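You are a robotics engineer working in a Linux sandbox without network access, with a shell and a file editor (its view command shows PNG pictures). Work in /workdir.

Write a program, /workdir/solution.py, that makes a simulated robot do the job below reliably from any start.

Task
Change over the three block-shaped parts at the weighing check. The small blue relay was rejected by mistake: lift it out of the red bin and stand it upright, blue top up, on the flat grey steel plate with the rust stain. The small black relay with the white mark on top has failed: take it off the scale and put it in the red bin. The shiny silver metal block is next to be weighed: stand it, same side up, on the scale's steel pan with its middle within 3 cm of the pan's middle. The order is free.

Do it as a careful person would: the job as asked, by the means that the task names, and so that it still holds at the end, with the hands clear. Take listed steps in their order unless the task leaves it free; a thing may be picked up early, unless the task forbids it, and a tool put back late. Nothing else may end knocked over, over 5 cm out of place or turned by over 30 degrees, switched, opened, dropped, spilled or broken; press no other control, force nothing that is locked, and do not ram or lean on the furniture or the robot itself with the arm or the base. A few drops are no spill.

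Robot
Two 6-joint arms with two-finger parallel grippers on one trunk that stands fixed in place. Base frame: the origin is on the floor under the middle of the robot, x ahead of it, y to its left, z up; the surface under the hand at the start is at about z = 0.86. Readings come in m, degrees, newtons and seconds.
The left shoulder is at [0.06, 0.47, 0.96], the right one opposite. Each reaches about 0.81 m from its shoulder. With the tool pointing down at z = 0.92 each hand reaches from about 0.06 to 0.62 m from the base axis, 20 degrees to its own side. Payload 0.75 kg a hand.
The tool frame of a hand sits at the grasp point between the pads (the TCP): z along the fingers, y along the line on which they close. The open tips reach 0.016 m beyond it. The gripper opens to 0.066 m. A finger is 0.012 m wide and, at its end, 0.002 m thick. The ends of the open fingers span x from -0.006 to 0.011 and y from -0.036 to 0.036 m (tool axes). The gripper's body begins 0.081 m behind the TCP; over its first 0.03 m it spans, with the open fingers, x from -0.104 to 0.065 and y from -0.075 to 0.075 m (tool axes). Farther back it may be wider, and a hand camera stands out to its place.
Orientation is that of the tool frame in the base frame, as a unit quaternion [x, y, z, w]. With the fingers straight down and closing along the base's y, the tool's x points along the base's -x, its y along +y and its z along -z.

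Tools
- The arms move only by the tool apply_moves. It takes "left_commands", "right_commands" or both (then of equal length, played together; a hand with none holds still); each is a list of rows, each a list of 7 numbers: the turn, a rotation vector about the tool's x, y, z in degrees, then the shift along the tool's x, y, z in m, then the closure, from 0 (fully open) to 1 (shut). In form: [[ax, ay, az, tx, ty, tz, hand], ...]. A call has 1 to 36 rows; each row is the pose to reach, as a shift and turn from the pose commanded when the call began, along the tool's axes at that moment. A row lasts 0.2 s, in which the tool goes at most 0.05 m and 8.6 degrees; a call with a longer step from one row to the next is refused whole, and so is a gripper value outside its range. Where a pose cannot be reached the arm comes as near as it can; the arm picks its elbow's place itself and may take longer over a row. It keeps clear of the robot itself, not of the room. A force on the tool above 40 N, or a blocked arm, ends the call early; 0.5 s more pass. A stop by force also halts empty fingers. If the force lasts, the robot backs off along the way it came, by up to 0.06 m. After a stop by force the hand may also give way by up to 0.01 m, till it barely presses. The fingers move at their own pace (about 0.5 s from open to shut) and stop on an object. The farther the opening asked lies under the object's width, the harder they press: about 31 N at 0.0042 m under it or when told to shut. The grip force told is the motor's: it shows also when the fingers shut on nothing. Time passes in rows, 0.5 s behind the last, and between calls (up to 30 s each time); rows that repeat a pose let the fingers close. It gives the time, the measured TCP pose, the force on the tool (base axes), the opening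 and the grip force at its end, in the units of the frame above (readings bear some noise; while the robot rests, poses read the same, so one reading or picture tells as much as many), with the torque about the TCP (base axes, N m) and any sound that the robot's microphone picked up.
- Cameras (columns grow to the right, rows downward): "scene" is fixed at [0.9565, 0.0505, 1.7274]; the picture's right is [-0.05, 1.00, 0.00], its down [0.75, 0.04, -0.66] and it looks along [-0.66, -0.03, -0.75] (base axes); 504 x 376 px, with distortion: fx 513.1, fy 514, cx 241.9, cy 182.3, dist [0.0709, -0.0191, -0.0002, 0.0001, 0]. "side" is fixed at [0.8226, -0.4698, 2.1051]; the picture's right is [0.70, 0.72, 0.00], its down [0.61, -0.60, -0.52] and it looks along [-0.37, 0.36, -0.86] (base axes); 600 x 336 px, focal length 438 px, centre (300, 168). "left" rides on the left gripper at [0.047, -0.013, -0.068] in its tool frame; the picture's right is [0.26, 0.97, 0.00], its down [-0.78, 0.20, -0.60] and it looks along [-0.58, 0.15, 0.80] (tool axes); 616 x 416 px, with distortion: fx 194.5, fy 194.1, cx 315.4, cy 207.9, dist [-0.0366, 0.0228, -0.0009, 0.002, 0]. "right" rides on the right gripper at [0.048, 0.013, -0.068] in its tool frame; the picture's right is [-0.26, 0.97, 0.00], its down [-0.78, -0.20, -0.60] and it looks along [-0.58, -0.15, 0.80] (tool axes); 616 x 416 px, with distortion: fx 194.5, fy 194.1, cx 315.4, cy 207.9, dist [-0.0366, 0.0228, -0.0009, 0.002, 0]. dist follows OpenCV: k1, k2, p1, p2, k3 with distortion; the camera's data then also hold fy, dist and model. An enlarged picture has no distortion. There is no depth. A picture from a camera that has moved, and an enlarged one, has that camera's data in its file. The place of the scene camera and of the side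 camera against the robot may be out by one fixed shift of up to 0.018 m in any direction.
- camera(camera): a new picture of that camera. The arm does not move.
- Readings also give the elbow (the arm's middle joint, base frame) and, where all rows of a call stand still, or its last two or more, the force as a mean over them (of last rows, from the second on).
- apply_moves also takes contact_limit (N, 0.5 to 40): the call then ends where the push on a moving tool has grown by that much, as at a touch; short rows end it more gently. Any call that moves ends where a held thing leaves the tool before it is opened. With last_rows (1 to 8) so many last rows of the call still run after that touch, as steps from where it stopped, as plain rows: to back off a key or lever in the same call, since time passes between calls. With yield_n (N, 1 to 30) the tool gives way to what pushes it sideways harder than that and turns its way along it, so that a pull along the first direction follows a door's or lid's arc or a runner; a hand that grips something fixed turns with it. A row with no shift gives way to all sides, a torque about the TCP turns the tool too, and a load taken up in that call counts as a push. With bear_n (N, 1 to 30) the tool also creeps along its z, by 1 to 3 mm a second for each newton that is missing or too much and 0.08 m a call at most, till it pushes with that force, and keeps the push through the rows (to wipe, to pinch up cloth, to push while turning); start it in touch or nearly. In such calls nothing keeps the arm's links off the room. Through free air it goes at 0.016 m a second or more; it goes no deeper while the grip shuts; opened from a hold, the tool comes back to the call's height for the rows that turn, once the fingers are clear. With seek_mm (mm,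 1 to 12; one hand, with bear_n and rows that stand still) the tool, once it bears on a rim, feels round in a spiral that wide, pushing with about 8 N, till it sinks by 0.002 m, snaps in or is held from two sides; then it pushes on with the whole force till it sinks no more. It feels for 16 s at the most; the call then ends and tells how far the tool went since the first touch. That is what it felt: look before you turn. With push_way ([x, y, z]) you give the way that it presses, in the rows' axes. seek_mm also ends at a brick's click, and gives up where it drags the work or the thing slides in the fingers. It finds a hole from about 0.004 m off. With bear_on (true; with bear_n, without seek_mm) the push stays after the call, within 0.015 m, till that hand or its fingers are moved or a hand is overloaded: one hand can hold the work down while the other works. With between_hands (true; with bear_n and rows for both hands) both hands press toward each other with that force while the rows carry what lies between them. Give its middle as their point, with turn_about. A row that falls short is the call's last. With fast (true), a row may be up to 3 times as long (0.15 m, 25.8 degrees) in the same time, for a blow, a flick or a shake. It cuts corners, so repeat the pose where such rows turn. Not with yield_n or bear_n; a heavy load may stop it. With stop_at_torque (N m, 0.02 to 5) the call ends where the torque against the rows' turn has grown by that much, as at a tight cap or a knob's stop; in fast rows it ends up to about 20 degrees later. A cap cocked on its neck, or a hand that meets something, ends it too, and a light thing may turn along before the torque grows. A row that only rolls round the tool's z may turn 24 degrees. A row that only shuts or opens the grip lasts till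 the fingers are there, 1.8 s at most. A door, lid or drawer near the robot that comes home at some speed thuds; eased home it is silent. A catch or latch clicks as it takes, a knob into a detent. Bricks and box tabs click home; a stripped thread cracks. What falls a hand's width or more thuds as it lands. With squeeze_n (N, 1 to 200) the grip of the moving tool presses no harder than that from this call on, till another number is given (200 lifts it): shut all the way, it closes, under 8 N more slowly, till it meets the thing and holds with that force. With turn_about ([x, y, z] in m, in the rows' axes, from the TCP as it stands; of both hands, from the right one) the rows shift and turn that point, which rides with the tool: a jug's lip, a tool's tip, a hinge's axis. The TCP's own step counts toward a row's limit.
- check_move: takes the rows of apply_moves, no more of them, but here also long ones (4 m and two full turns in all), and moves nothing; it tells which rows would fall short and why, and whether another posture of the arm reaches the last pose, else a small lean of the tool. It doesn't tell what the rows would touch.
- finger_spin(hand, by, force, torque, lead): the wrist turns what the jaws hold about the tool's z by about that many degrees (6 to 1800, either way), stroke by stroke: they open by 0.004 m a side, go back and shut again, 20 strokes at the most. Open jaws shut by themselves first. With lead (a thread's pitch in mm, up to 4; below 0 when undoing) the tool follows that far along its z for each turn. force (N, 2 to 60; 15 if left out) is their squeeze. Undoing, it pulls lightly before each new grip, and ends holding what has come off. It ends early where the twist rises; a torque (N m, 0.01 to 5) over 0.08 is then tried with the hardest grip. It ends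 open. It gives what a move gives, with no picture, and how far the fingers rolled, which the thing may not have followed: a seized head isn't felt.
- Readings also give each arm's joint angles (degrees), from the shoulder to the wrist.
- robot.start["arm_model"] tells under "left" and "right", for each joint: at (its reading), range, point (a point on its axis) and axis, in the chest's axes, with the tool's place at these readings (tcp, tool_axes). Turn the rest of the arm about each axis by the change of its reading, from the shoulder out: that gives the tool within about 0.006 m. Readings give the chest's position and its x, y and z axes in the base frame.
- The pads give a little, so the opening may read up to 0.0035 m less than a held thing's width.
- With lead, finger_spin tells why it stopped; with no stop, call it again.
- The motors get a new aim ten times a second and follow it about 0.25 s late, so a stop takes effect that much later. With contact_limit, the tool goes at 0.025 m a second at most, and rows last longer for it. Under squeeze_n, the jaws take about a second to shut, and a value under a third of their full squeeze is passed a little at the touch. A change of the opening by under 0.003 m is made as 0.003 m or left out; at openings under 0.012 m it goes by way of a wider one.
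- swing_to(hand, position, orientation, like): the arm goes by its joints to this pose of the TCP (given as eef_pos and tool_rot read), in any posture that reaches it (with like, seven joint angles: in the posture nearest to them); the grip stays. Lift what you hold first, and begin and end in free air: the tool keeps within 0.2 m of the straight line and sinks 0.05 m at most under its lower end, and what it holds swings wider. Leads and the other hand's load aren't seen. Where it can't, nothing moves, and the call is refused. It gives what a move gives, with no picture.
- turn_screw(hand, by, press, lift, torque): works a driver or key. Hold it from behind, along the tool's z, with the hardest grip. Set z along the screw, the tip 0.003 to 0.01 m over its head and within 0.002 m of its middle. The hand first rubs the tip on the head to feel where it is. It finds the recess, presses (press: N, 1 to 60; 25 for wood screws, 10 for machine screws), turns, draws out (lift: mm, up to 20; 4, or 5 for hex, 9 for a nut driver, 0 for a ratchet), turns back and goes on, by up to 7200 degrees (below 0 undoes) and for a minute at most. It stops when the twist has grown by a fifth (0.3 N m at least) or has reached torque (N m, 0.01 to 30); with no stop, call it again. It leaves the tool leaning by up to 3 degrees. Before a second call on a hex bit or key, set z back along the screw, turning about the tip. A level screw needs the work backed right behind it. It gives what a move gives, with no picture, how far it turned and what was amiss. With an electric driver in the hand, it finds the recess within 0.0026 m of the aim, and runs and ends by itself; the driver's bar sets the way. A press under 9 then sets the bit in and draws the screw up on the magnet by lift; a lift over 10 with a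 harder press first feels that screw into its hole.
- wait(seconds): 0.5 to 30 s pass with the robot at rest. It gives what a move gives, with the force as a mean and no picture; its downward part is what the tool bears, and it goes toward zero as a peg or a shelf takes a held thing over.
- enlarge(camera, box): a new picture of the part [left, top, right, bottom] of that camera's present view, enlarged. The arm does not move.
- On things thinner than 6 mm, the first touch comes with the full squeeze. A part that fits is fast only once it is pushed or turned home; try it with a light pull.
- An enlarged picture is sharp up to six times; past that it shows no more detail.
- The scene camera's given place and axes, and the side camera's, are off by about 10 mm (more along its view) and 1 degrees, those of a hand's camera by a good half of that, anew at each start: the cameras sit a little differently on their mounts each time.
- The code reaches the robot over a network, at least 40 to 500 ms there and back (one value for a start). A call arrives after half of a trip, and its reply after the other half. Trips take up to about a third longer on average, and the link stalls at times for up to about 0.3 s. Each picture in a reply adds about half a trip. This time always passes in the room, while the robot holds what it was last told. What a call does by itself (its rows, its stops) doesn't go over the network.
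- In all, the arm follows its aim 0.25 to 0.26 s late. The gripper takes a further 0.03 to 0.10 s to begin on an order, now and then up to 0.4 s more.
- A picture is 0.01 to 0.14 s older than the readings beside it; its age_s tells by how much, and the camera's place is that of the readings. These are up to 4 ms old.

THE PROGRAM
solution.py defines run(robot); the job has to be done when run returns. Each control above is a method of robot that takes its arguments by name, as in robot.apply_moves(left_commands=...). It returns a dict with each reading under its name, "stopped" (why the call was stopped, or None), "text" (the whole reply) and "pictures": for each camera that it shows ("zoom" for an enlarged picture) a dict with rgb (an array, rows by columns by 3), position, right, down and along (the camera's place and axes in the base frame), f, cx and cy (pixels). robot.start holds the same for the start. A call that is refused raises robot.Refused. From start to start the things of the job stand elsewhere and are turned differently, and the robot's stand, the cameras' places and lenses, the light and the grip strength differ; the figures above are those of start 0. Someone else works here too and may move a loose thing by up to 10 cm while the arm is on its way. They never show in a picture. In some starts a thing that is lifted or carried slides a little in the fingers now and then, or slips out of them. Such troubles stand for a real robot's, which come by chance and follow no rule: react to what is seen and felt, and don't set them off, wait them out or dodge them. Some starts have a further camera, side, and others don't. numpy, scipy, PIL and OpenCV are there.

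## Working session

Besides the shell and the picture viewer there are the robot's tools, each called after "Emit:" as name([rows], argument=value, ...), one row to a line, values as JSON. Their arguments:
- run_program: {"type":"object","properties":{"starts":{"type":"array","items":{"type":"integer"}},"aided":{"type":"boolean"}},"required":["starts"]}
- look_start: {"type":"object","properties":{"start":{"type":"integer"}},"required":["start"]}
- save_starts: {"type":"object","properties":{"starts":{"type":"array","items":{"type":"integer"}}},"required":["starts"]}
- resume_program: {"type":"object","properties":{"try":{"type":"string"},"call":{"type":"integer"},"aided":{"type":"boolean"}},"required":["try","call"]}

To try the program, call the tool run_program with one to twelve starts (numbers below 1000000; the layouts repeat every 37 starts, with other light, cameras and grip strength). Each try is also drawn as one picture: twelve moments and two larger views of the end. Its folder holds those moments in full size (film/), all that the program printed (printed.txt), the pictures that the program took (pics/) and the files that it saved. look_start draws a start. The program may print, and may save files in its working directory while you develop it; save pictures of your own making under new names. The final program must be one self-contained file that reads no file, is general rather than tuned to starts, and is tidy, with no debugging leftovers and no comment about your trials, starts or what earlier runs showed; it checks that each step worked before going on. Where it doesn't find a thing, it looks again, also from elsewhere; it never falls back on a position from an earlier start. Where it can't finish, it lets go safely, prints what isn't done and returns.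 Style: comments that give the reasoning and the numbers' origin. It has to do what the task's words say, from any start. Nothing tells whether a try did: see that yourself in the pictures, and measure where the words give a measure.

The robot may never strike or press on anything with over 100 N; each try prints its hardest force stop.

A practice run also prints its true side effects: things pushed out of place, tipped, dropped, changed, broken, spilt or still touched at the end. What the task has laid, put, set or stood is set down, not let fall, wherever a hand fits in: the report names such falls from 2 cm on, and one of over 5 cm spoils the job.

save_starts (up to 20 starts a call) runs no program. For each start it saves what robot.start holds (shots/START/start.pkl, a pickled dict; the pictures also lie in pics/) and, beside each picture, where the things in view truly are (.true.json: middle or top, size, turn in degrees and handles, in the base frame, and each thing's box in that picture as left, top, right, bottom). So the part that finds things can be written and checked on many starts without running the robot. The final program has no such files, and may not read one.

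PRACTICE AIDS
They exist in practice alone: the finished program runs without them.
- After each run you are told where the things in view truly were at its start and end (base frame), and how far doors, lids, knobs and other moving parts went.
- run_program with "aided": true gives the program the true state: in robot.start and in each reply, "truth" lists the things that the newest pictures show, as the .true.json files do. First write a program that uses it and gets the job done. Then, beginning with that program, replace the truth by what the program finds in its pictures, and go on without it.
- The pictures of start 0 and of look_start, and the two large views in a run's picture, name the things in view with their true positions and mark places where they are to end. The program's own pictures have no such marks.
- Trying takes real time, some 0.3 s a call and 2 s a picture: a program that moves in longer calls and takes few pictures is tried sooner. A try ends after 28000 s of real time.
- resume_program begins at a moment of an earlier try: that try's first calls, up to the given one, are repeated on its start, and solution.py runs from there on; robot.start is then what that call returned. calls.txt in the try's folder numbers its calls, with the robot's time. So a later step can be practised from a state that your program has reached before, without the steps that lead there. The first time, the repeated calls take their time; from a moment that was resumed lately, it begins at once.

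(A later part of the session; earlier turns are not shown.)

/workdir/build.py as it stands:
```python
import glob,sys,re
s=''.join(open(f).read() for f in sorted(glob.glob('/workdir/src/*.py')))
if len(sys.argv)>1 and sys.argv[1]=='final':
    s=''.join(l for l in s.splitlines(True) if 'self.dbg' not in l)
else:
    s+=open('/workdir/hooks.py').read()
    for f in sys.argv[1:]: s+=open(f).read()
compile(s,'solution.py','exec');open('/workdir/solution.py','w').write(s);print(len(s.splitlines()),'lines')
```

```bash
cd /workdir; cat src/d_plan.py
```

```text
# ---------------------------------------------------------------------------------- planning

# Shoulder to wrist.  The arm is straight at 0.606; nearer to that, the elbow's friction alone
# reads as the 40 N that stop a move.
REACH = 0.58
TRAVEL = BENCH + 0.18     # at this height the fingertips pass 37 mm over the bin's rim
HEADROOM = 0.022          # for a carried part: it may slide down by 15 mm, and the arm strays by 5
TIGHTEST = 0.004          # no pose is used that comes nearer to anything
FINGERS_DOWN = np.diag([-1.0, 1.0, -1.0])


def tool_poses(attitudes):
    """Tool poses from rows of x, y, z, the lean as a level rotation vector, and the turn."""
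    attitudes = np.atleast_2d(attitudes)
    lean = Rotation.from_rotvec(np.c_[attitudes[:, 3:5], np.zeros(len(attitudes))])
    tools = np.tile(np.eye(4), (len(attitudes), 1, 1))
    tools[:, :3, :3] = (lean * Rotation.from_rotvec(attitudes[:, 5:] * UP)).as_matrix() @ FINGERS_DOWN
    tools[:, :3, 3] = attitudes[:, :3]
    return tools


def attitude(link, tool):
    """The reverse of tool_poses, with the turn counted so that the wrist never rolls over its stop."""
    lean = unit(np.cross(-UP, tool[:3, 2])) * np.arccos(np.clip(-tool[2, 2], -1, 1))
    ahead = -(frame(turn=-lean) @ tool)[:3, 0]
    out = link.wrist(tool) - link.shoulder
    bearing = np.arctan2(out[1], out[0])
    return np.r_[tool[:3, 3], lean[:2], bearing + wrap(np.arctan2(ahead[1], ahead[0]) - bearing)]


def within_reach(link, tool):
    """The pose, leaned about its TCP toward the shoulder as far as the reach demands."""
    axis = unit(np.cross(tool[:3, 3] - link.shoulder, UP))
    for angle in np.arange(0, 50) * DEG:
        leaned = frame(tool[:3, 3], axis * angle) @ frame(-tool[:3, 3]) @ tool
        if link.stretch(leaned) <= REACH:
            break
    return leaned


def step_count(a, b, step):
    """How many steps, of that length or 6 degrees at most, lead from one attitude to another."""
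    return int(max(np.linalg.norm(b[:3] - a[:3]) / step, np.linalg.norm(b[3:] - a[3:]) / (6 * DEG))) + 1


def line(link, start, end, step):
    """Poses on the way from one pose to another, without the first."""
    a, b = attitude(link, start), attitude(link, end)
    return [within_reach(link, tool) for tool in tool_poses(np.linspace(a, b, step_count(a, b, step) + 1)[1:])]


def lifted(tool, height):
    return frame(height * UP) @ tool


def opening_for(width):
    """14 mm a side, twice what the arm strays on its way down, or all that the gripper has."""
    return min(width + 0.028, FULL_OPENING)


def hand_points(opening):
    """Points on the hand's edges, so close that no wall of the bin fits between, and their grace."""
    fingers = [edge for rings in finger_rings(opening) for a, b in zip(rings, rings[1:]) for edge in zip(a, b)]
    body = []
    for half, profile in HAND:
        ends = [np.array([(x, y, z) for x, z in profile]) for y in (-half, half)]
        body += list(zip(*ends)) + [edge for end in ends for edge in zip(end, end[1:])]
    points = np.vstack([along_edges(fingers, 0.02)[0], along_edges(body, 0.009)[0]])
    points = np.unique(points.round(4), axis=0)
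    return points, np.where(points[:, 2] > -0.03, 0.016, 0.0)


def grip_width(shape, grip):
    return np.abs(grip[:3, 1]).round() @ shape.size


def grips(shape, only_centred=False):
    """Tool poses in a part's frame with the pads flat on two opposite sides, and what each costs."""
    poses, costs = [], []
    tilts = np.array([-50, -40, -30, -20, -10, -5, 0, 5, 10, 20, 30, 40, 50]) * DEG
    for quarter, tilt in itertools.product(range(4), tilts):
        axes = frame(turn=quarter * np.pi / 2 * UP)[:3, :3] @ FINGERS_DOWN @ frame(turn=(0, tilt, 0))[:3, :3]
        # Just over the middle, so that the part hangs steady, with the tips 7 mm off the ground.
        height = max(shape.size[2] / 2 + 0.004, TIP * np.cos(tilt) + 0.005 * abs(np.sin(tilt)) + 0.007)
        # Where room is short, the pads may sit higher or a sixth of the side off its middle.
        aside = shape.size[quarter % 2] / 6
        shifts = list(itertools.product((0, -aside, aside), (0, 0.006) if shape.size[2] > 0.04 else (0,)))
        for along, up in shifts[:1] if only_centred else shifts:
            pose = np.eye(4)
            pose[:3, :3] = axes
            pose[:3, 3] = (height + up) * UP - PAD_X * axes[:, 0] + along * np.cross(axes[:, 1], UP)
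            poses.append(pose)
            # The block's long way leaves the open fingers only 6 mm a side.
            costs.append(1.0 * (along != 0) + 0.8 * (up != 0) + 4.0 * (grip_width(shape, pose) > 0.05))
    return np.array(poses), np.array(costs)


def skewed(shape, grip):
    """Poses leaned sideways or rolled from a grip, and their costs; closing pads square the part up."""
    poses, costs = [], []
    for lean, roll in itertools.product(np.array([-20, -10, 0, 10, 20]) * DEG, np.array([-20, 0, 20]) * DEG):
        # Leaning lowers one fingertip, which the whole hand must make up for.
        dip = opening_for(grip_width(shape, grip)) / 2 * abs(np.sin(lean))
        poses.append(lifted(grip @ frame(turn=(lean, 0, roll)), dip))
        costs.append(np.hypot(lean, roll) / (4 * DEG))
    return np.array(poses), np.array(costs)


class Destination:
    """Where to set a part down: its frame's pose there, and how it will then stand."""

    def __init__(self, pose, shape, stand, rest):
        self.pose, self.shape, self.stand, self.rest = pose, shape, stand, rest


class Planner:
    """Chooses arm, grip and destination.  Costs are bare numbers: 1 is a slight awkwardness."""

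    STOPOVER = 3.0        # what it costs to set a part down on the way and take it up again
    CRAMPED = 10.0        # from this cost on, a square grip has only some 6 mm of room
    DEAD_END = 100.0      # a stopover with no known way on is still better than nothing

    def __init__(self, world):
        self.world = world

    def cost(self, side, part, tools, opening):
        """How awkward each tool pose is for this arm; inf if out of reach or too tight."""
        link, shape = self.world.links[side], tools.shape[:-2]
        tools = tools.reshape(-1, 4, 4)
        stretch, (bend, roll) = link.stretch(tools), link.angles(tools).T[4:]
        lean = np.arccos(np.clip(-tools[:, 2, 2], -1, 1))
        # The wrist's stops are at 126 degrees of bend and 175 of roll.
        possible = (stretch < REACH - 0.002) & (bend < 118 * DEG) & (np.abs(roll) < 155 * DEG) & (lean < 53 * DEG)
        points, grace = hand_points(opening)
        gap = np.zeros(len(tools))
        for batch in np.array_split(np.flatnonzero(possible), possible.sum() // 500 + 1):
            gap[batch] = self.world.clearance(carry(tools[batch], points), part, grace)
        cost = (1.5 * soft(stretch, 0.535, REACH) ** 2 + soft(np.abs(roll), 80 * DEG, 155 * DEG) ** 2
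                + (lean / (35 * DEG)) ** 2 + 12 * soft(gap, 0.025, TIGHTEST) ** 3)
        # What has stopped the arm once may do so again, so a different attitude is tried there.
        for snag in self.world.snags[side]:
            near = soft(np.linalg.norm(tools[:, :3, 3] - snag[:3, 3], axis=1), 0.08, 0.04)
            cost += 4 * near * soft(np.abs(tools - snag).max(axis=(1, 2)), 0.4, 0)
        return np.where(gap > TIGHTEST, cost, np.inf).reshape(shape)

    def grip_costs(self, side, part, shape, poses, tried):
        """The cost of each of these grips on the part at each of these poses."""
        widths = np.array([grip_width(shape, grip) for grip in tried])
        costs = np.empty((len(poses), len(tried)))
        for width in np.unique(widths):
            tools = poses[:, None] @ tried[None, widths == width]
            costs[:, widths == width] = self.cost(side, part, tools, opening_for(width))
        return costs

    def _free(self, part, spot, base):
        """Whether a part has level ground there and 25 mm of room, however it is turned."""
        radius = np.linalg.norm(part.shape.size[:2]) / 2
        circle = np.array([(np.cos(a), np.sin(a), 0) for a in np.arange(0, 2 * np.pi, np.pi / 8)])
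        spot = np.array([spot[0], spot[1], base])
        level = np.abs(self.world.ground(spot + (radius + 0.008) * circle) - base).max() < 1e-4
        return level and self.world.clearance(spot + radius * circle + 0.002 * UP, part, 0.025) > 0.02

    def _crowding(self, part, spot):
        """The cost of standing near another part, where the hand would be cramped later."""
        return sum(4 * soft(np.linalg.norm(self.world.place(other)[:2] - spot), 0.12, 0.06)
                   for other in self.world.parts if other.known and other is not part)

    def _destinations(self, part, shape, spots, stand_up, step):
        """The part on each free spot (x, y, base, cost) in every turn, as it lies or stood up."""
        after = part.shapes[0] if stand_up else shape
        tipping = frame(after.size[2] / 2 * UP, shape.righting * stand_up) @ frame(-shape.size[2] / 2 * UP)
        stands = [(standing((x, y, turn), base), cost + self._crowding(part, (x, y))) for x, y, base, cost in spots
                  if self._free(part, (x, y), base) for turn in np.arange(0, 2 * np.pi, step)]
        return [Destination(stand @ tipping, after, stand, cost) for stand, cost in stands]

    def goals(self, part, shape):
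        """Where the task wants the part; the middle of its place is best."""
        world = self.world
        if part is world.blue:
            holder, base = world.plate, PLATE_TOP
            spots = [(x, 0, abs(x) / 0.04) for x in (-0.04, -0.02, 0, 0.02, 0.04)]
        elif part is world.black:
            holder, base = world.bin, BIN_FLOOR
            spots = [(x, y, abs(x + 0.03) / 0.1 + abs(y) / 0.04)
                     for x in (-0.07, -0.05, -0.03, 0, 0.03) for y in (-0.02, -0.01, 0, 0.01)]
        else:
            holder, base = world.scale, PAN_TOP
            spots = [(0, 0, 0), (-0.007, -0.007, 1.5)]
        spots = [(*carry(world.pose(holder), np.array([[x, y, 0]]))[0, :2], base, cost) for x, y, cost in spots]
        # The black relay may go into the bin as it lies.
        return self._destinations(part, shape, spots, not shape.upright and part is not world.black, 15 * DEG)

    def stopovers(self, part, shape):
        """Free spots in the reach of both arms, each with the cost of the way on from there."""
        world = self.world
        # The bench surely reaches as far toward the robot as the scale that stands on it.
        front = carry(world.pose(world.scale), np.array([[-PAN_SIZE[0] / 2 - PANEL_SIZE[0], 0, 0]]))[0, 0]
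        spots = []
        for x, y in itertools.product(front + np.arange(0.04, 0.15, 0.025), np.arange(-0.12, 0.19, 0.03)):
            base = float(world.ground(np.array([x, y, 0])))
            if abs(base - BENCH) < 1e-4 or abs(base - PAN_TOP) < 1e-4:
                spots.append((x, y, base, self.STOPOVER + 0.5 * (base > BENCH) + soft(x - front, 0.09, 0.04)))
        goals, stood = self.goals(part, shape), []
        if not shape.upright and part is not world.black:
            stood = self._destinations(part, shape, spots, True, 30 * DEG)
            self._add_onward(part, stood, self.goals(part, part.shapes[0]))
        stops = self._destinations(part, shape, spots, False, 30 * DEG)
        self._add_onward(part, stops, goals + [stop for stop in stood if stop.rest < self.DEAD_END])
        return stops + stood

    def _best_of(self, side, part, shape, destinations, tried):
        """For each grip, the least cost of getting the part to one of the destinations, and which."""
        if not destinations or not len(tried):
            return np.full(len(tried), np.inf), np.zeros(len(tried), int)
        costs = self.grip_costs(side, part, shape, np.array([d.pose for d in destinations]), tried)
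        costs += np.array([d.rest for d in destinations])[:, None]
        return costs.min(axis=0), costs.argmin(axis=0)

    def _add_onward(self, part, stops, destinations):
        """Adds to each stop the cost of taking the part from there to one of the destinations."""
        if not stops:
            return
        shape, stands = stops[0].shape, np.array([stop.stand for stop in stops])
        best, (tried, own) = np.full(len(stops), self.DEAD_END), grips(shape, only_centred=True)
        for side in SIDES:
            rest = own + self._best_of(side, part, shape, destinations, tried)[0]
            useful = np.argsort(rest)[:min(np.isfinite(rest).sum(), 16)]
            if len(useful):
                costs = self.grip_costs(side, part, shape, stands, tried[useful]) + rest[useful]
                best = np.minimum(best, costs.min(axis=1))
        for stop, cost in zip(stops, best):
            stop.rest += cost

    def _approaches(self, side, part):
        """For each grip on the part, the cost of getting there and the pose to take, in its frame."""
        shape, (tried, own), pose = part.shape, grips(part.shape), self.world.pose(part)[None]
        costs = own + self.grip_costs(side, part, shape, pose, tried)[0]
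        # The block is too heavy for the pads to square it up.
        if costs.min() < self.CRAMPED or part is self.world.block:
            return costs, tried
        poses, extra = (np.array(each) for each in zip(*(skewed(shape, grip) for grip in tried)))
        costs = self.grip_costs(side, part, shape, pose, poses.reshape(-1, 4, 4)).reshape(extra.shape) + extra
        return own + costs.min(axis=1), poses[np.arange(len(tried)), costs.argmin(axis=1)]

    def pick(self, part):
        """The best way to take the part up, as cost, arm, grip and approach; inf if there is none."""
        shape, tried = part.shape, grips(part.shape)[0]
        options = {side: self._approaches(side, part) for side in SIDES}
        cheapest = min(costs.min() for costs, _ in options.values())
        best, choice = np.inf, (None, None, None)
        for destinations in (self.goals, self.stopovers):
            if best < cheapest + self.STOPOVER + 2:
                break
            destinations = destinations(part, shape)
            for side, (costs, approaches) in options.items():
                useful = np.argsort(costs)[:min(np.isfinite(costs).sum(), 40)]
                total = costs[useful] + self._best_of(side, part, shape, destinations, tried[useful])[0]
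                if len(useful) and total.min() < best:
                    index = useful[total.argmin()]
                    best, choice = total.min(), (side, tried[index], approaches[index])
        return (best, *choice)

    def release(self, side, part, grip, tool):
        """The best destination for a part that the tool holds with this grip, or None."""
        link, best, choice = self.world.links[side], np.inf, None
        for destinations in (self.goals, self.stopovers):
            if best < self.STOPOVER + 2:
                break
            destinations = destinations(part, part.shape)
            for destination in destinations:
                # Turning the wrist makes the way longer.
                destination.rest += abs(link.angles(destination.pose @ grip)[5] - link.angles(tool)[5]) / np.pi
            (cost,), (index,) = self._best_of(side, part, part.shape, destinations, grip[None])
            if cost < best:
                best, choice = cost, destinations[index]
        return choice

    def low_way(self, side, part, grip, start, end):
        """A way for the held part that hugs the ground, so that a slip does the least harm.

        It begins straight over the start and ends straight over the end, and keeps HEADROOM from
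        everything.
        """
        link, hand = self.world.links[side], hand_points(grip_width(part.shape, grip))[0]
        points = np.vstack([hand, into(grip, along_edges(part.shape.edges, 0.009)[0])])
        a, b = attitude(link, start), attitude(link, end)
        stations = np.linspace(a, b, step_count(a, b, 0.015) + 1)

        def pose(station, height):
            return within_reach(link, tool_poses(np.r_[station[:2], height, station[3:]])[0])

        heights = []
        for station in stations:
            height = TRAVEL + 0.06
            while self.world.clearance(carry(pose(station, height - 0.005), points), part) > HEADROOM:
                height -= 0.005
            heights.append(height)
        # Each station is passed at its neighbours' height at least, and short dips are bridged.
        heights = maximum_filter1d(minimum_filter1d(maximum_filter1d(heights, 5), 5), 3)
        heights[[0, -1]] = np.maximum(heights[[0, -1]], (a[2], b[2]))
        poses = [pose(station, height) for station, height in zip(stations, heights)]
        return poses[:1] + [tool for pair in zip(poses, poses[1:]) for tool in line(link, *pair, 0.022)]
```

```bash
cd /workdir; cat src/e_arm.py src/f_job.py
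```

```text
# ------------------------------------------------------------------------------------ moving

class Mishap(Exception):
    """A step did not work out.  The job goes on from whatever the state then is."""


class Arm:
    """One arm, steered by where its tool truly is.

    Each joint lags behind its command: by one amount while it turns forward, and by less while
    it turns back.  In between, friction holds it.  Both amounts are learnt from move to move, and
    every command is aimed beyond its target by the one that applies.
    """

    PLAY = np.array([0.3, 1.8, 1.0, 0.25, 0.55, 0.3]) * DEG      # between the two, as measured
    # More lag than this means that something is in the way, and pushing harder would be wrong.
    LEAST_LAG = np.array([-1.2, -4.5, -3.0, -1.5, -1.5, -1.5]) * DEG
    MOST_LAG = np.array([1.2, 1.5, 2.0, 1.5, 2.0, 1.5]) * DEG

    def __init__(self, robot, world, side):
        self.robot, self.world, self.side, self.link = robot, world, side, world.links[side]
        self.command = self.reading = tool_reading(robot.start, side)
        self.forward_lag = np.array([0.15, 0.2, 0.2, 0.2, 0.3, 0.15]) * DEG
        self.opening = robot.start[side + "_width"]
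        self.closure = float(np.clip(1 - self.opening / FULL_OPENING, 0, 1))
        self.part = self.grip = None        # what it holds, and the tool's pose in that part's frame
        self.mount_known = False

    @property
    def tool(self):
        return self.world.true_tool(self.side, self.reading)

    @property
    def lag(self):
        return wrap(self.link.angles(self.command) - self.link.angles(self.reading))

    def _play(self, aims, **options):
        """Runs through these commanded poses; tells why it was stopped, if it was."""
        steps = [offset(self.command, aim) for aim in aims]
        rows = [[*(step[3:] / DEG).tolist(), *step[:3].tolist(), self.closure] for step in steps]
        try:
            reply = self.robot.apply_moves(**{self.side + "_commands": rows}, **options)
        except self.robot.Refused as refusal:
            raise Mishap(f"a move of the {self.side} arm was refused: {refusal}") from refusal
        before, self.reading = self.reading, tool_reading(reply, self.side)
        self.opening = reply[self.side + "_width"]
        self.command = self.reading if reply["stopped"] or options else aims[-1]
        way = offset(before, self.reading)
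        self.world.arm_moved(self.side, np.linalg.norm(way[:3]) + 0.15 * np.linalg.norm(way[3:]))
        return reply["stopped"]

    def _steer(self, tools):
        """One call through these true poses; tells why it was stopped, if it was."""
        start = self.link.angles(self.reading)
        angles, lag, heading, aims = start, self.lag, np.zeros(6), [self.command]
        for tool in tools:
            reading = self.world.reading_for(self.side, tool)
            # A turn of under 0.15 degrees is worth no change of direction.
            turn = wrap(self.link.angles(reading) - angles)
            turn *= np.abs(turn) > 0.15 * DEG
            angles, heading = angles + turn, np.where(turn != 0, np.sign(turn), heading)
            lag = np.select([turn > 0, turn < 0], [self.forward_lag, self.forward_lag - self.PLAY], lag)
            aim = self.link.shifted(reading, np.clip(lag, self.LEAST_LAG, self.MOST_LAG))
            # No step may be longer than a row allows: 0.05 m and 8.6 degrees.
            last, step = aims[-1], offset(aims[-1], aim)
            count = int(max(np.linalg.norm(step[:3]) / 0.045, np.linalg.norm(step[3:]) / (8 * DEG))) + 1
            aims += [last @ frame(step[:3] * k / count, step[3:] * k / count) for k in range(1, count + 1)]
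        stopped = self._play(aims[1:])
        if not stopped:
            # A joint that has kept turning shows one of its two lags; any other lies between them.
            moving = heading * wrap(self.link.angles(self.reading) - start) > 0.3 * DEG
            between = np.clip(self.forward_lag, self.lag, self.lag + self.PLAY)
            self.forward_lag = np.where(moving, self.lag + self.PLAY * (heading < 0), between)
        return stopped

    def has_lost_part(self):
        return self.part is not None and self.opening < grip_width(self.part.shape, self.grip) - 0.008

    def _check_load(self):
        if self.has_lost_part():
            raise Mishap(f"the {self.part.name} has slipped out")

    def follow(self, tools, stride):
        """Goes through the poses, taking the lag anew after every stride of them."""
        for first in range(0, len(tools), stride):
            stopped = self._steer(tools[first:first + stride])
            self._check_load()
            if stopped:
                self.world.snags[self.side].append(self.tool)
                raise Mishap(f"the {self.side} arm was stopped: {stopped}")

    def settle(self, tool, tolerance):
        """Corrects until the TCP, and the hand 0.08 m behind it, are that near the pose.

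        Up and down it allows more: the shoulder has the most play.
        """
        tool = within_reach(self.link, tool)
        for _ in range(6):
            shift, turn = (tool - self.tool)[:3, 3] * (1, 1, 0.7), offset(self.tool, tool)[3:]
            if max(np.linalg.norm(shift), 0.08 * np.linalg.norm(turn)) < tolerance:
                break
            self.follow([tool], 1)

    def go(self, tool, tolerance, step=0.02, stride=10):
        self.follow(line(self.link, self.tool, tool, step), stride)
        self.settle(tool, tolerance)

    def creep(self, tool, tolerance):
        """A careful move among things: 0.05 m a second, corrected every 30 mm."""
        self.go(tool, tolerance, 0.01, 3)

    def rise(self, height):
        """Straight up to a height; nothing on the bench overhangs, so that is always free."""
        if self.tool[2, 3] < height - 0.005:
            self.follow(line(self.link, self.tool, lifted(self.tool, height - self.tool[2, 3]), 0.015), 3)

    def travel(self, tool):
        """Over the top of everything to above the pose."""
        self.rise(TRAVEL)
        above = lifted(tool, max(TRAVEL - tool[2, 3], 0))
        self.go(above, 0.008, 0.02 if self.part else 0.035)

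    def set_fingers(self, opening):
        self.closure = float(1 - opening / FULL_OPENING)
        self._play([self.command] * 2)

    def touch_down(self, tool):
        """Lowers the held part until it bears on something; the pose is where that should happen.

        A part that has slid in the fingers touches early, so the last 15 mm are felt.  The force
        reading is mostly friction, and the robot's own light push does the feeling.  In 15 rows it
        creeps farther than friction can hold back: no headway then means contact.
        """
        self.creep(lifted(tool, 0.015), 0.003)
        self.dbg=[]
        for _ in range(5):
            before, down = self.tool[2, 3], -self.reading[2, :3]
            stopped = self._play([self.command] * 15, bear_n=4, push_way=down.tolist())
            self.dbg.append((0,before-self.tool[2,3]))
            gap = self.tool[2, 3] - tool[2, 3]
            if stopped or before - self.tool[2, 3] < 0.001 or gap < -0.012:
                break
        self._check_load()
        if not -0.012 < gap < HEADROOM + 0.004:
            raise Mishap(f"the {self.part.name} found no footing at the expected height")

    def close_up(self, view, points):
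        """An enlarged picture of the part of the present view that holds these points."""
        pixels = view.pixels(into(self.world.camera_pose(view), points))[0]
        box = np.r_[np.maximum(pixels.min(axis=0) - 8, 0), np.minimum(pixels.max(axis=0) + 8, view.extent)]
        return View(self.side, self.robot.enlarge(camera=self.side, box=box.astype(int).tolist())["pictures"]["zoom"])

    def look(self):
        """A view from the hand's camera, with fingers and load masked out."""
        if not self.mount_known and not self.part:
            # This part of the picture holds both open fingertips.
            zoom = self.robot.enlarge(camera=self.side, box=[200, 100, 430, 255])["pictures"]["zoom"]
            self.mount_known = self.world.find_mount(self.side, zoom, self.opening)
        picture = self.robot.camera(camera=self.side)["pictures"][self.side]
        load = [into(self.grip, self.part.shape.faces)] if self.part else []
        return self.world.hand_view(self.side, picture, np.vstack([finger_faces(self.opening)] + load))


# ----------------------------------------------------------------------------------- the job

class Job:
    """Works toward the goal one step at a time, each chosen from what is known by then."""

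    STEPS = 70            # an undisturbed job takes about a dozen
    HOVER = 0.065         # over the grip pose: the fingertips then clear the part by 25 mm
    # Where the hands look from, one round after another: x, y left, y right and turn.
    LOOKOUTS = ((0.31, 0.20, -0.15, 0), (0.42, 0.12, -0.24, 0), (0.27, 0.34, -0.02, 0),
                (0.40, 0.32, -0.08, -50 * DEG), (0.30, 0.06, -0.32, 50 * DEG))

    def __init__(self, robot):
        self.robot, self.world = robot, World(robot.start)
        self.planner = Planner(self.world)
        self.arms = {side: Arm(robot, self.world, side) for side in SIDES}
        self.placed = set()       # parts that were set down by hand and seen standing afterwards
        self.lost = set()         # parts that went astray and have not been in the hand since
        self.fallen = set()       # parts that have slipped out of the hand
        self.dead_ends = 0
        self.searches = {thing: 0 for thing in self.world.things}     # that have led to no grip yet

    # Looking.

    def look(self, arm):
        """Takes a picture by hand, and lets the large things in it correct the arm's pose."""
        view = arm.look()
        for thing in self.world.fixtures:
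            if thing.known:
                self.world.refresh(thing, view)
        return view

    def overview(self, round_):
        """Views from all cameras, with the hands 0.27 m over the bench and out of the way."""
        world = self.world
        x, y_left, y_right, turn = self.LOOKOUTS[round_]
        for arm in self.arms.values():
            arm.rise(TRAVEL)
        # The hand that has to make room goes first.
        moves = zip(self.arms.values(), (y_left, y_right))
        for arm, y in sorted(moves, key=lambda move: (move[0].tool[1, 3] - move[1]) * move[0].link.shoulder[1]):
            arm.travel(tool_poses([x, y, BENCH + 0.27, 0, 0, turn])[0])
        fixed = [View(name, self.robot.camera(camera=name)["pictures"][name]) for name in world.fixed_cameras]
        # Bin and scale come first: they show each camera where it is.
        for view in fixed:
            for thing in (world.bin, world.scale):
                if thing.known:
                    world.refresh(thing, view)
                else:
                    world.locate(thing, [view], *WHOLE_BENCH)
        return [self.look(arm) for arm in self.arms.values()] + fixed

    def find(self, things):
        """Seeks these things; each further search is wider and from elsewhere."""
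        world = self.world
        views = self.overview(max(self.searches[thing] for thing in things))
        for thing in things:
            if not thing.known:
                near = thing in self.lost and self.searches[thing] < 2
                area = (world.place(thing), 0.2) if near else WHOLE_BENCH
                fallen = thing in world.parts and (thing in self.lost or self.searches[thing] > 0)
                world.locate(thing, views, *area, fallen)
            self.searches[thing] += thing in self.lost or not thing.known

    def lose(self, part):
        part.known = False
        self.placed.discard(part)
        self.lost.add(part)

    def confirm(self):
        """Looks at the finished work once more with all cameras; tells whether it still holds."""
        finished = [part for part in self.world.parts if self.done(part)]
        views = self.overview(0)
        for part in finished:
            sightings = [self.world.check(view, part) for view in views]
            self.dbg=[round(s.evidence,2) for s in sightings]
            if sum(sighting.evidence for sighting in sightings) < 0:
                self.lose(part)
        return all(self.done(part) for part in finished)

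    # Handling.

    def park(self, arm):
        """Takes the hand up and out to its own side, clear of the other arm's work."""
        x, y, _ = arm.link.shoulder
        rest = tool_poses([x + 0.24, 0.9 * y, BENCH + 0.29, 0, 0, 0])[0]
        if np.linalg.norm(arm.tool[:3, 3] - rest[:3, 3]) > 0.05:
            arm.travel(rest)

    def take(self, part, side, grip, approach):
        """Grips the part, after a look from just above it and another with the fingers round it."""
        arm, world = self.arms[side], self.world
        planned, width = world.pose(part), grip_width(part.shape, grip)
        for other in self.arms.values():
            if other is not arm:
                self.park(other)
        arm.travel(planned @ approach)
        arm.set_fingers(opening_for(width))
        # The second look is from the side, maybe against a dark ground, and need only half agree.
        for height, tolerance, agreement in ((self.HOVER, 0.004, 1.0), (0.0, 0.0025, 0.5)):
            arm.creep(lifted(planned @ approach, height), tolerance)
            if world.refresh(part, self.look(arm)).score <= agreement * part.shape.enough:
                self.lose(part)
                raise Mishap(f"the {part.name} is not where it was")
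            planned = self.track(part, planned)
            arm.settle(lifted(planned @ approach, height), tolerance)
        self.placed.discard(part)
        error = offset(planned @ grip, arm.tool)
        arm.set_fingers(0.0)
        # The pads give by up to 3.5 mm.
        if abs(arm.opening + 0.001 - width) > 0.005:
            self.lose(part)
            arm.set_fingers(opening_for(width))
            raise Mishap(f"the fingers missed the {part.name}")
        # Closing pads centre the part and square it up; the rest of the error stays.
        arm.part, arm.grip = part, grip @ frame((error[0], 0, error[2]), (0, error[4], 0))
        part.known, self.searches[part] = False, 0
        self.lost.discard(part)

    def track(self, part, planned):
        """The part's new pose, turned as near as can be to the planned one, if that is close."""
        change = self.world.place(part) - place_of(planned)
        change[2] = wrap(change[2], part.shape.period)
        if np.hypot(*change[:2]) > 0.015 or abs(change[2]) > 15 * DEG:
            raise Mishap(f"the {part.name} is not as planned for")
        return standing(place_of(planned) + change, part.base)

    def deliver(self, arm):
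        """Carries the held part to its goal or a stopover, sets it down and sees that it stands."""
        part, world = arm.part, self.world
        destination = self.planner.release(arm.side, part, arm.grip, arm.tool)
        if destination is None:
            self.put_back(arm)
            raise Mishap(f"there is no place for the {part.name}")
        hover = lifted(destination.pose @ arm.grip, HEADROOM)
        way = self.planner.low_way(arm.side, part, arm.grip, arm.tool, hover)
        arm.creep(way[0], 0.004)
        arm.follow(way, 8)
        # From over the bin's rim the camera can tell where the hand is; from inside it cannot.
        for pose in ([way[-1]] if way[-1][2, 3] > hover[2, 3] + 0.04 else []) + [hover]:
            arm.creep(pose, 0.004)
            before = np.array([world.place(thing) for thing in world.fixtures])
            self.look(arm)
            if np.abs([world.place(thing) for thing in world.fixtures] - before)[:, :2].max() > 0.008:
                raise Mishap(f"the place for the {part.name} is not as planned for")
            arm.settle(pose, 0.004)
        arm.touch_down(destination.pose @ arm.grip)
        released, seat = arm.reading, np.linalg.inv(destination.pose @ arm.grip) @ destination.stand
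        self.let_go(arm)
        view = self.look(arm)
        expected = place_of(world.true_tool(arm.side, released) @ seat)
        world.put(part, destination.shape, destination.stand[2, 3], expected)
        # Seen at a slant, the block mirrors what the pan does, and a third of its edges may vanish.
        seen = world.refresh(part, view).score > part.shape.enough * (0.67 if part is world.block else 1)
        # A toppled relay seen end-on looks upright, but 15 mm or more out of place.
        if not seen or np.hypot(*(world.place(part) - expected)[:2]) > 0.012:
            self.lose(part)
            raise Mishap(f"the {part.name} is not standing where it was set down")
        self.lost.discard(part)
        self.placed.add(part)
        # A block that has fallen is rolled on, a quarter turn at a time, until its top is up.
        if part is world.block and part in self.fallen and part.shape.upright:
            if world.shows_top(arm.close_up(view, carry(world.pose(part), part.shape.top))):
                self.fallen.discard(part)
            else:
                part.shape = world.rolled

    def let_go(self, arm):
        """Opens and goes up clear of the part, which counts as astray until it is seen again."""
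        part, width = arm.part, grip_width(arm.part.shape, arm.grip)
        self.world.put(part, part.shape, BENCH, place_of(arm.tool))
        self.lose(part)
        arm.part = None
        # Fingers that have shut on nothing rise first, as the part may lie right beside them.
        if arm.opening > width / 2:
            arm.set_fingers(opening_for(width))
        arm.rise(arm.tool[2, 3] + self.HOVER)

    def put_back(self, arm):
        """Sets the held part down on whatever is beneath it."""
        corners = carry(arm.tool, into(arm.grip, arm.part.shape.faces.reshape(-1, 3)))
        try:
            arm.touch_down(lifted(arm.tool, -np.min(corners[:, 2] - self.world.ground(corners))))
        except Mishap as mishap:
            print(mishap)
        self.let_go(arm)

    # The course of the job.

    def holder(self, part):
        world = self.world
        return {world.blue: world.plate, world.black: world.bin, world.block: world.scale}[part]

    def done(self, part):
        world, holder = self.world, self.holder(part)
        if not (part in self.placed and holder.known):
            return False
        middle = world.pose(part)[:3, 3]
        if part is world.black:
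            return part.base == BIN_FLOOR and world.within(holder, middle, 0.01)
        if part is world.blue:
            return part.shape.upright and part.base == PLATE_TOP and world.within(holder, middle, 0.018)
        # 30 mm are allowed; 10 of them are kept for errors of measuring.
        off_middle = np.linalg.norm(middle[:2] - world.place(holder)[:2])
        return part.shape.upright and part.base == PAN_TOP and off_middle < 0.02

    def step(self):
        """Does the next thing that is due; tells whether there is nothing more to do."""
        world = self.world
        for arm in self.arms.values():
            if arm.has_lost_part():
                self.fallen.add(arm.part)
                self.let_go(arm)
                arm.set_fingers(FULL_OPENING)
            if arm.part:
                self.deliver(arm)
                return False
        missing = [t for t in world.things if not t.known and self.searches[t] < len(self.LOOKOUTS)]
        if missing:
            self.find(missing)
            return False
        # Without bin and scale, neither the arms' errors nor the obstacles are known.
        due = [part for part in world.parts if world.bin.known and world.scale.known
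               and part.known and self.holder(part).known and not self.done(part)]
        # The easiest part goes first.  The block waits for an empty pan unless it is in the way.
        plans = {part: self.planner.pick(part) for part in due}
        self.dbg=[round(float(p[0]),1) for p in plans.values()]
        part = min(due, key=lambda part: plans[part][0] + 4 * (part is world.block), default=None)
        # Moving a part to a dead end may make room for another, but it is tried twice at most.
        if due and plans[part][0] < (np.inf if self.dead_ends < 2 else Planner.DEAD_END):
            self.dead_ends += plans[part][0] >= Planner.DEAD_END
            self.take(part, *plans[part][1:])
            return False
        return self.confirm()

    def leave(self):
        """Leaves the hands empty and high, whatever has happened, and tells what is not done."""
        for arm in self.arms.values():
            try:
                if arm.part:
                    self.put_back(arm)
                arm.rise(TRAVEL)
            except Mishap as mishap:
                print(mishap)
        for part in self.world.parts:
            if not self.done(part):
                print(f"Not done: the {part.name} is not in its place.")

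    def work(self):
        try:
            for _ in range(self.STEPS):
                try:
                    if self.step():
                        break
                except Mishap as mishap:
                    print(f"{mishap}; trying again")
        finally:
            self.leave()


def run(robot):
    Job(robot).work()
```

```bash
cd /workdir; cat hooks.py; echo ------; cat ed.py; echo ------; cat sm.py; echo ------; cat t19.py; echo -----; cat tz2.py; echo -----; cat inj2.py; echo ----; cat cfg.py inj.py; ls runs
```

```text
# ---- dev hooks (not part of the final program)
import pickle, time
np.set_printoptions(precision=1,suppress=True,linewidth=200)
LOG=[];OUT=open('trace.txt','w');CALL=[0];TRUTH={}
def tr(*a): print('%3d'%CALL[0],*a,file=OUT,flush=True)
class Spy:
    def __init__(s,r): s.r=r;s.start=r.start;s.t=0;s.Refused=r.Refused
    def __getattr__(s,n):
        f=getattr(s.r,n)
        def g(**k):
            r=f(**k);CALL[0]+=1;s.last=r
            if r.get('stopped'): tr('STOPPED',r['stopped'],'|',r['text'][:300].replace('\n',' '))
            if 'sound' in r['text'].lower() or 'heard' in r['text'].lower(): tr('SOUND',[l for l in r['text'].split('\n') if 'sound' in l.lower() or 'heard' in l.lower()])
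            LOG.append((CALL[0],n,k,{a:b for a,b in r.items() if a!='pictures'},{a:{c:(cv2.imencode('.png',d)[1] if c=='rgb' else d) for c,d in b.items()} for a,b in (r.get('pictures') or {}).items()}))
            return r
        return g
def hook(cls,name,after=None,before=None):
    f=getattr(cls,name)
    def g(s,*a,**k):
        if before: before(s,*a,**k)
        r=f(s,*a,**k)
        if after: after(s,r,*a,**k)
        return r
    setattr(cls,name,g)
def pl(W,th): p=W.place(th);return '(%.0f,%.0f,%.0f) z%.0f%s'%(p[0]*1000,p[1]*1000,wrap(p[2])/DEG,th.base*1000,'' if th.shape.upright else ' LYING')
OVER=[]
def draw(view,shape,pose,col):
    if not hasattr(view,'im'): view.im=(view.rgb*255).astype('uint8');view.call=CALL[0];OVER.append([CALL[0],view.im])
    try:
        for u in Outline(view,shape,pose,[]).pixels: cv2.circle(view.im,tuple(np.round(u*16).astype(int)),11,col,-1,cv2.LINE_AA,4)
    except Exception: pass
hook(World,'accept',lambda W,r,th,s,afresh:(draw(s.view,s.shape,s.fit.pose,(0,255,0)),afresh and tr('  afresh',th.name,s.view.camera,'%.2f'%s.score,pl(W,th))))
LAST={}
hook(World,'check',lambda W,s,v,th:(LAST.__setitem__(th,s),s.good or draw(v,s.shape,s.fit.pose,(255,0,255))))
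def _rf(W,r,th,v):
    s=LAST[th];r=r.good
    if th in W.parts or (not r and s.weight>0.8): tr('  refresh',th.name,v.camera,r,'m%.2f c%.2f s%.2f'%(s.fit.match,s.colour,s.fit.share),pl(W,th))
hook(World,'refresh',_rf)
hook(World,'locate',lambda W,r,th,*a,**k:tr(' locate',th.name,r,pl(W,th),[(float(e),tuple((p*100).astype(int).tolist())) for e,p in sorted(W.dbg,key=lambda a:-a[0])]))
hook(World,'find_mount',lambda W,r,side,*a:tr(' mount',side,r,W.state[W.slots[side]][:3]*1000))
TOPS=[]
def _tp(W,r,view):
    TOPS.append((CALL[0],view.camera,np.linalg.inv(W.camera_pose(view))@W.pose(W.block),r));pickle.dump(TOPS,open('tops.pkl','wb'));tr('TOP?',r,W.dbg)
hook(World,'shows_top',_tp)
hook(Job,'take',None,lambda J,p,side,g,ap:tr('TAKE',p.name,side,pl(J.world,p),'w%.0f tilt%.0f h%.0f yaw%.0f cost%s'%(grip_width(p.shape,g)*1000,np.arcsin(g[2,0])/DEG,g[2,3]*1000,attitude(J.world.links[side],J.world.pose(p)@g)[5]/DEG,J.dbg),*([offset(g,ap)[3:]/DEG] if np.abs(g-ap).max()>1e-6 else [])))
hook(Planner,'release',lambda P,d,side,p,g,t:tr('DELIVER',p.name,side,d and ((d.stand[:3,3]*1000).round(),round(attitude(P.world.links[side],d.pose@g)[5]/DEG),round(d.rest,1))))
hook(Job,'find',None,lambda J,w:tr('FIND',[t.name for t in w]))
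hook(Job,'confirm',lambda J,r:tr('CONFIRM',r,getattr(J,'dbg',None)))
def _st(A,r,tool,tol):
    e=offset(A.tool,within_reach(A.link,tool));n=CALL[0]-A.c0
    if n>3 or (tol<0.0045 and np.linalg.norm(e[:3])>0.0045): tr('   settle n%d'%n,A.tool[:3,:3]@e[:3]*1000,e[3:]/DEG,'lag',(A.command-A.reading)[:3,3]*1000)
hook(Arm,'settle',_st,lambda A,*a:setattr(A,'c0',CALL[0]))
hook(Arm,'set_fingers',lambda A,r,o:o==0 and tr('  fingers %.0f -> %.1f'%(o*1000,A.opening*1000),A.robot.last.get(A.side+'_grasp_force')))
hook(Arm,'touch_down',lambda A,r,t:tr('  touch',[round(float(b)*1000,1) for a,b in A.dbg],'dz %.1f'%((A.tool[2,3]-t[2,3])*1000),'Fz',[l[3].get(A.side+'_wrist_force',[0]*3)[2] for l in LOG[-len(A.dbg)-1:]]))
_init=Mishap.__init__
Mishap.__init__=lambda s,m:(tr('MISHAP',m),_init(s,m))[1]
def run(robot):
    t0=time.process_time();J=Job(Spy(robot))
    try: J.work()
    finally:
        W=J.world;tr('END cpu %.0f'%(time.process_time()-t0),'sim',[l[3]['time_s'] for l in LOG if 'time_s' in l[3]][-1],*[t.name[:5]+pl(W,t) for t in W.things])
        tr('offsets',*[W.state[W.slots[s,'joints']]/DEG for s in SIDES])
        pickle.dump((robot.start,LOG,[(c,cv2.imencode('.jpg',i,[1,92])[1]) for c,i in OVER]),open('log.pkl','wb'))
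------
def sub(f,a,b):
    f='/workdir/src/'+f;s=open(f).read();assert s.count(a)==1,(f,s.count(a),a);open(f,'w').write(s.replace(a,b))
def between(f,a,b,new):
    f='/workdir/src/'+f;s=open(f).read();assert s.count(a)==1,(f,s.count(a),a);i=s.index(a);j=s.index(b,i) if b else len(s);open(f,'w').write(s[:i]+new+s[j:])
------
import sys,glob,re,pickle,numpy as np
# short summary of dev runs
for run in sorted(sum([glob.glob(f'runs/{a}*') for a in sys.argv[1:]],[])):
    T=open(run+'/trace.txt').read().split('\n')
    takes=[l.split()[2][:3]+l.split()[4][0] for l in T if ' TAKE ' in l]
    end=[l for l in T if ' END ' in l];print('==',run[5:],' '.join(takes),end[0][:22] if end else 'NO END')
    for l in T:
        m=re.search(r'refresh .* (True|False) m([\d.]+) c([\d.]+)',l)
        if any(k in l for k in('MISHAP','settle','STOPPED','SOUND','DROP','CONFIRM False')) or (m and (float(m[2])<0.55 or float(m[3])<0.5)): print('  ',l[:130])
        m=re.search(r'touch (\[.*?\]) dz (\S+)',l)
        if m and (abs(float(m[2]))>4 or m[1].count(',')>1): print('  ',l[:130])
------
from dev import *
for r,c,side,p,pose,tilt in pickle.load(open('ds/zooms.pk','rb')):
    v=View(side,dict(p,rgb=cv2.imdecode(p['rgb'],1)));W=World.__new__(World);W.block=Thing('b',Block(BLOCK_SIZE,np.pi,(0,0,0)));W.camera_pose=lambda v:np.eye(4);W.pose=lambda t:pose
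    print(r,c,tilt,W.shows_top(v),W.dbg.round(1))
-----
from dev import *
ims=[];lab=[];Z=[]
for run in sorted(sum([glob.glob(f'runs/{a}*') for a in sys.argv[1:]],[])):
    S,LOG,OV=pickle.load(open(run+'/log.pkl','rb'))
    for c,side,pose,k in pickle.load(open(run+'/tops.pkl','rb')):
        p=dict(LOG[c-1][4]['zoom']);t=LOG[c-2][3]['truth'];t=t['things'] if isinstance(t,dict) else t
        tilt=[x['tilt'] for x in t if 'billet' in x['name']][0];Z.append((run[-2:],c,side,p,pose,tilt))
        v=View(side,dict(p,rgb=cv2.imdecode(p['rgb'],1)))
        g=np.stack(np.meshgrid(np.arange(-150,150)*2e-4,np.arange(-175,175)*2e-4,[0.046]),-1)[:,:,0]
        im=(sample(v.rgb,v.pixels(carry(pose,g))[0])*255).astype('uint8')
        for x in(-21.5,21.5,-17,17):
            for y in(-27,27,-22.5,22.5):
                if (abs(x)>20)==(abs(y)>25): cv2.circle(im,(int(150+x*5),int(175+y*5)),2,(255,0,0),-1)
        ims.append(im);lab.append('%s %d t%s'%(run[-2:],c,tilt))
grid(ims,'v/a.png',5,1,lab);pickle.dump(Z,open('ds/zooms.pk','wb'))
-----

# ---- dev: roll the block right round, and force skewed grips on the blue relay
ROLLS=[4];TOPS=[]
def _top(W,view):
    cam=W.camera_pose(view);TOPS.append((CALL[0],view.camera,np.linalg.inv(cam)@W.pose(W.block),4-ROLLS[0]))
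    pickle.dump(TOPS,open('tops.pkl','wb'));ROLLS[0]-=1;tr('TOP?',ROLLS);return ROLLS[0]<0
World.shows_top=_top
hook(Job,'__init__',lambda J,r,*a:J.fallen.add(J.world.block))
_ap=Planner._approaches
def _ap2(P,side,part):
    if part is not P.world.blue or part.base!=BIN_FLOOR: return _ap(P,side,part)
    shape,(tried,own),pose=part.shape,grips(part.shape),P.world.pose(part)[None]
    poses,extra=(np.array(e) for e in zip(*(skewed(shape,g) for g in tried)))
    extra=np.where(extra>=[4.9,7][int(P.world.place(P.world.plate)[0]*100)%2],0,50.)
    costs=P.grip_costs(side,part,shape,pose,poses.reshape(-1,4,4)).reshape(extra.shape)+extra
    return own+costs.min(axis=1),poses[np.arange(len(tried)),costs.argmin(axis=1)]
Planner._approaches=_ap2
----
WHO=dict(blue=1,black=1);TILT=35

# ---- dev: let a part fall on its way, once for each relay or for the block
INJ=dict(WHO)
_low=Planner.low_way
def _lw(P,side,part,grip,a,b):
    way=_low(P,side,part,grip,a,b);key=part.name.split()[0]
    if INJ.get(key):
        INJ[key]-=1;PEND[:]=[way]
    return way
Planner.low_way=_lw
PEND=[]
_fol=Arm.follow
def _f(A,tools,stride):
    if PEND and tools is PEND[0]:
        PEND.clear();rng=np.random.default_rng(int(abs(A.reading[0,3])*1e4)+CALL[0]);k=max(1,int(len(tools)*rng.uniform(0.15,0.9)))
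        _fol(A,tools[:k],stride)
        t=lifted(A.tool,rng.uniform(0.015,0.04))@frame(turn=(0,rng.choice([-1,1])*rng.uniform(TILT*.5,TILT)*DEG,0))
        A.go(t,0.01);tr('DROP',A.part.name,(A.tool[:3,3]*1000).round())
        A.set_fingers(FULL_OPENING);p,A.part=A.part,None;A.rise(A.tool[2,3]+0.03);A.set_fingers(0);A.part=p
        A._check_load()
    _fol(A,tools,stride)
Arm.follow=_f
002_start0
003_start0
004_start0
004_start1
004_start17
004_start2
004_start4
004_start9
005_start0
006_start0
007_start0
008_start0
009_start11
009_start12
009_start19
009_start3
010_start38
010_start39
010_start41
010_start42
010_start43
010_start44
010_start45
010_start52
011_start43
012_start43
013_start43
014_start43
015_start41
015_start42
015_start44
015_start50
016_start0
016_start1
016_start15
016_start2
017_start40
017_start46
017_start47
017_start48
```

```bash
cd /workdir; export OMP_NUM_THREADS=1; python3 build.py; python3 t19.py; python3 tz2.py 017; cat dev.py
```

```text
1711 lines
40 138 0 True [7.4 8.1 9.3]
40 592 90 False [2.1 2.6 2.8]
40 972 90 False [1.2 1.6 2.1]
46 132 0 True [21.6 24.6 27.9]
46 558 0 True [10.8 16.8 24.9]
46 625 0 True [25.  29.1 31.6]
46 685 0 True [26.9 32.7 33.6]
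47 104 0 True [ 8.9 14.3 16.8]
47 208 90 False [2.2 2.8 3.2]
47 261 90 False [2.1 2.6 3.1]
47 326 90 True [2.5 3.1 6.4]
47 393 0 True [ 7.4 14.4 31.6]
48 161 0 False [2.5 3.  3.3]
import glob,pickle,json,time,sys
exec(''.join(open(f).read() for f in sorted(glob.glob('/workdir/src/*.py'))))
from show import grid
np.set_printoptions(precision=3,suppress=True,linewidth=200)
def truth(things):
    T={}
    for t in things:
        n={'red reject bin':'bin','parts scale pan':'scale','bare steel backing plate':'plate','billet alloy block':'block'}.get(t['name'])
        if t['name']=='skirted relay': n='blue' if t['centre'][2]<0.9 else 'black'
        if n: T[n]=np.r_[t.get('centre',t.get('top'))[:2],(0 if n in('bin','scale') else t['yaw'])*DEG]
    return T
def overlay(im,s,col=(0,255,0)):
    o=Outline(s.view,s.shape,s.fit.pose,[]) if s.fit.share>0.05 else None
    if o:
        for u in o.pixels: cv2.circle(im,tuple(np.round(u*16).astype(int)),9,col,-1,cv2.LINE_AA,4)
```

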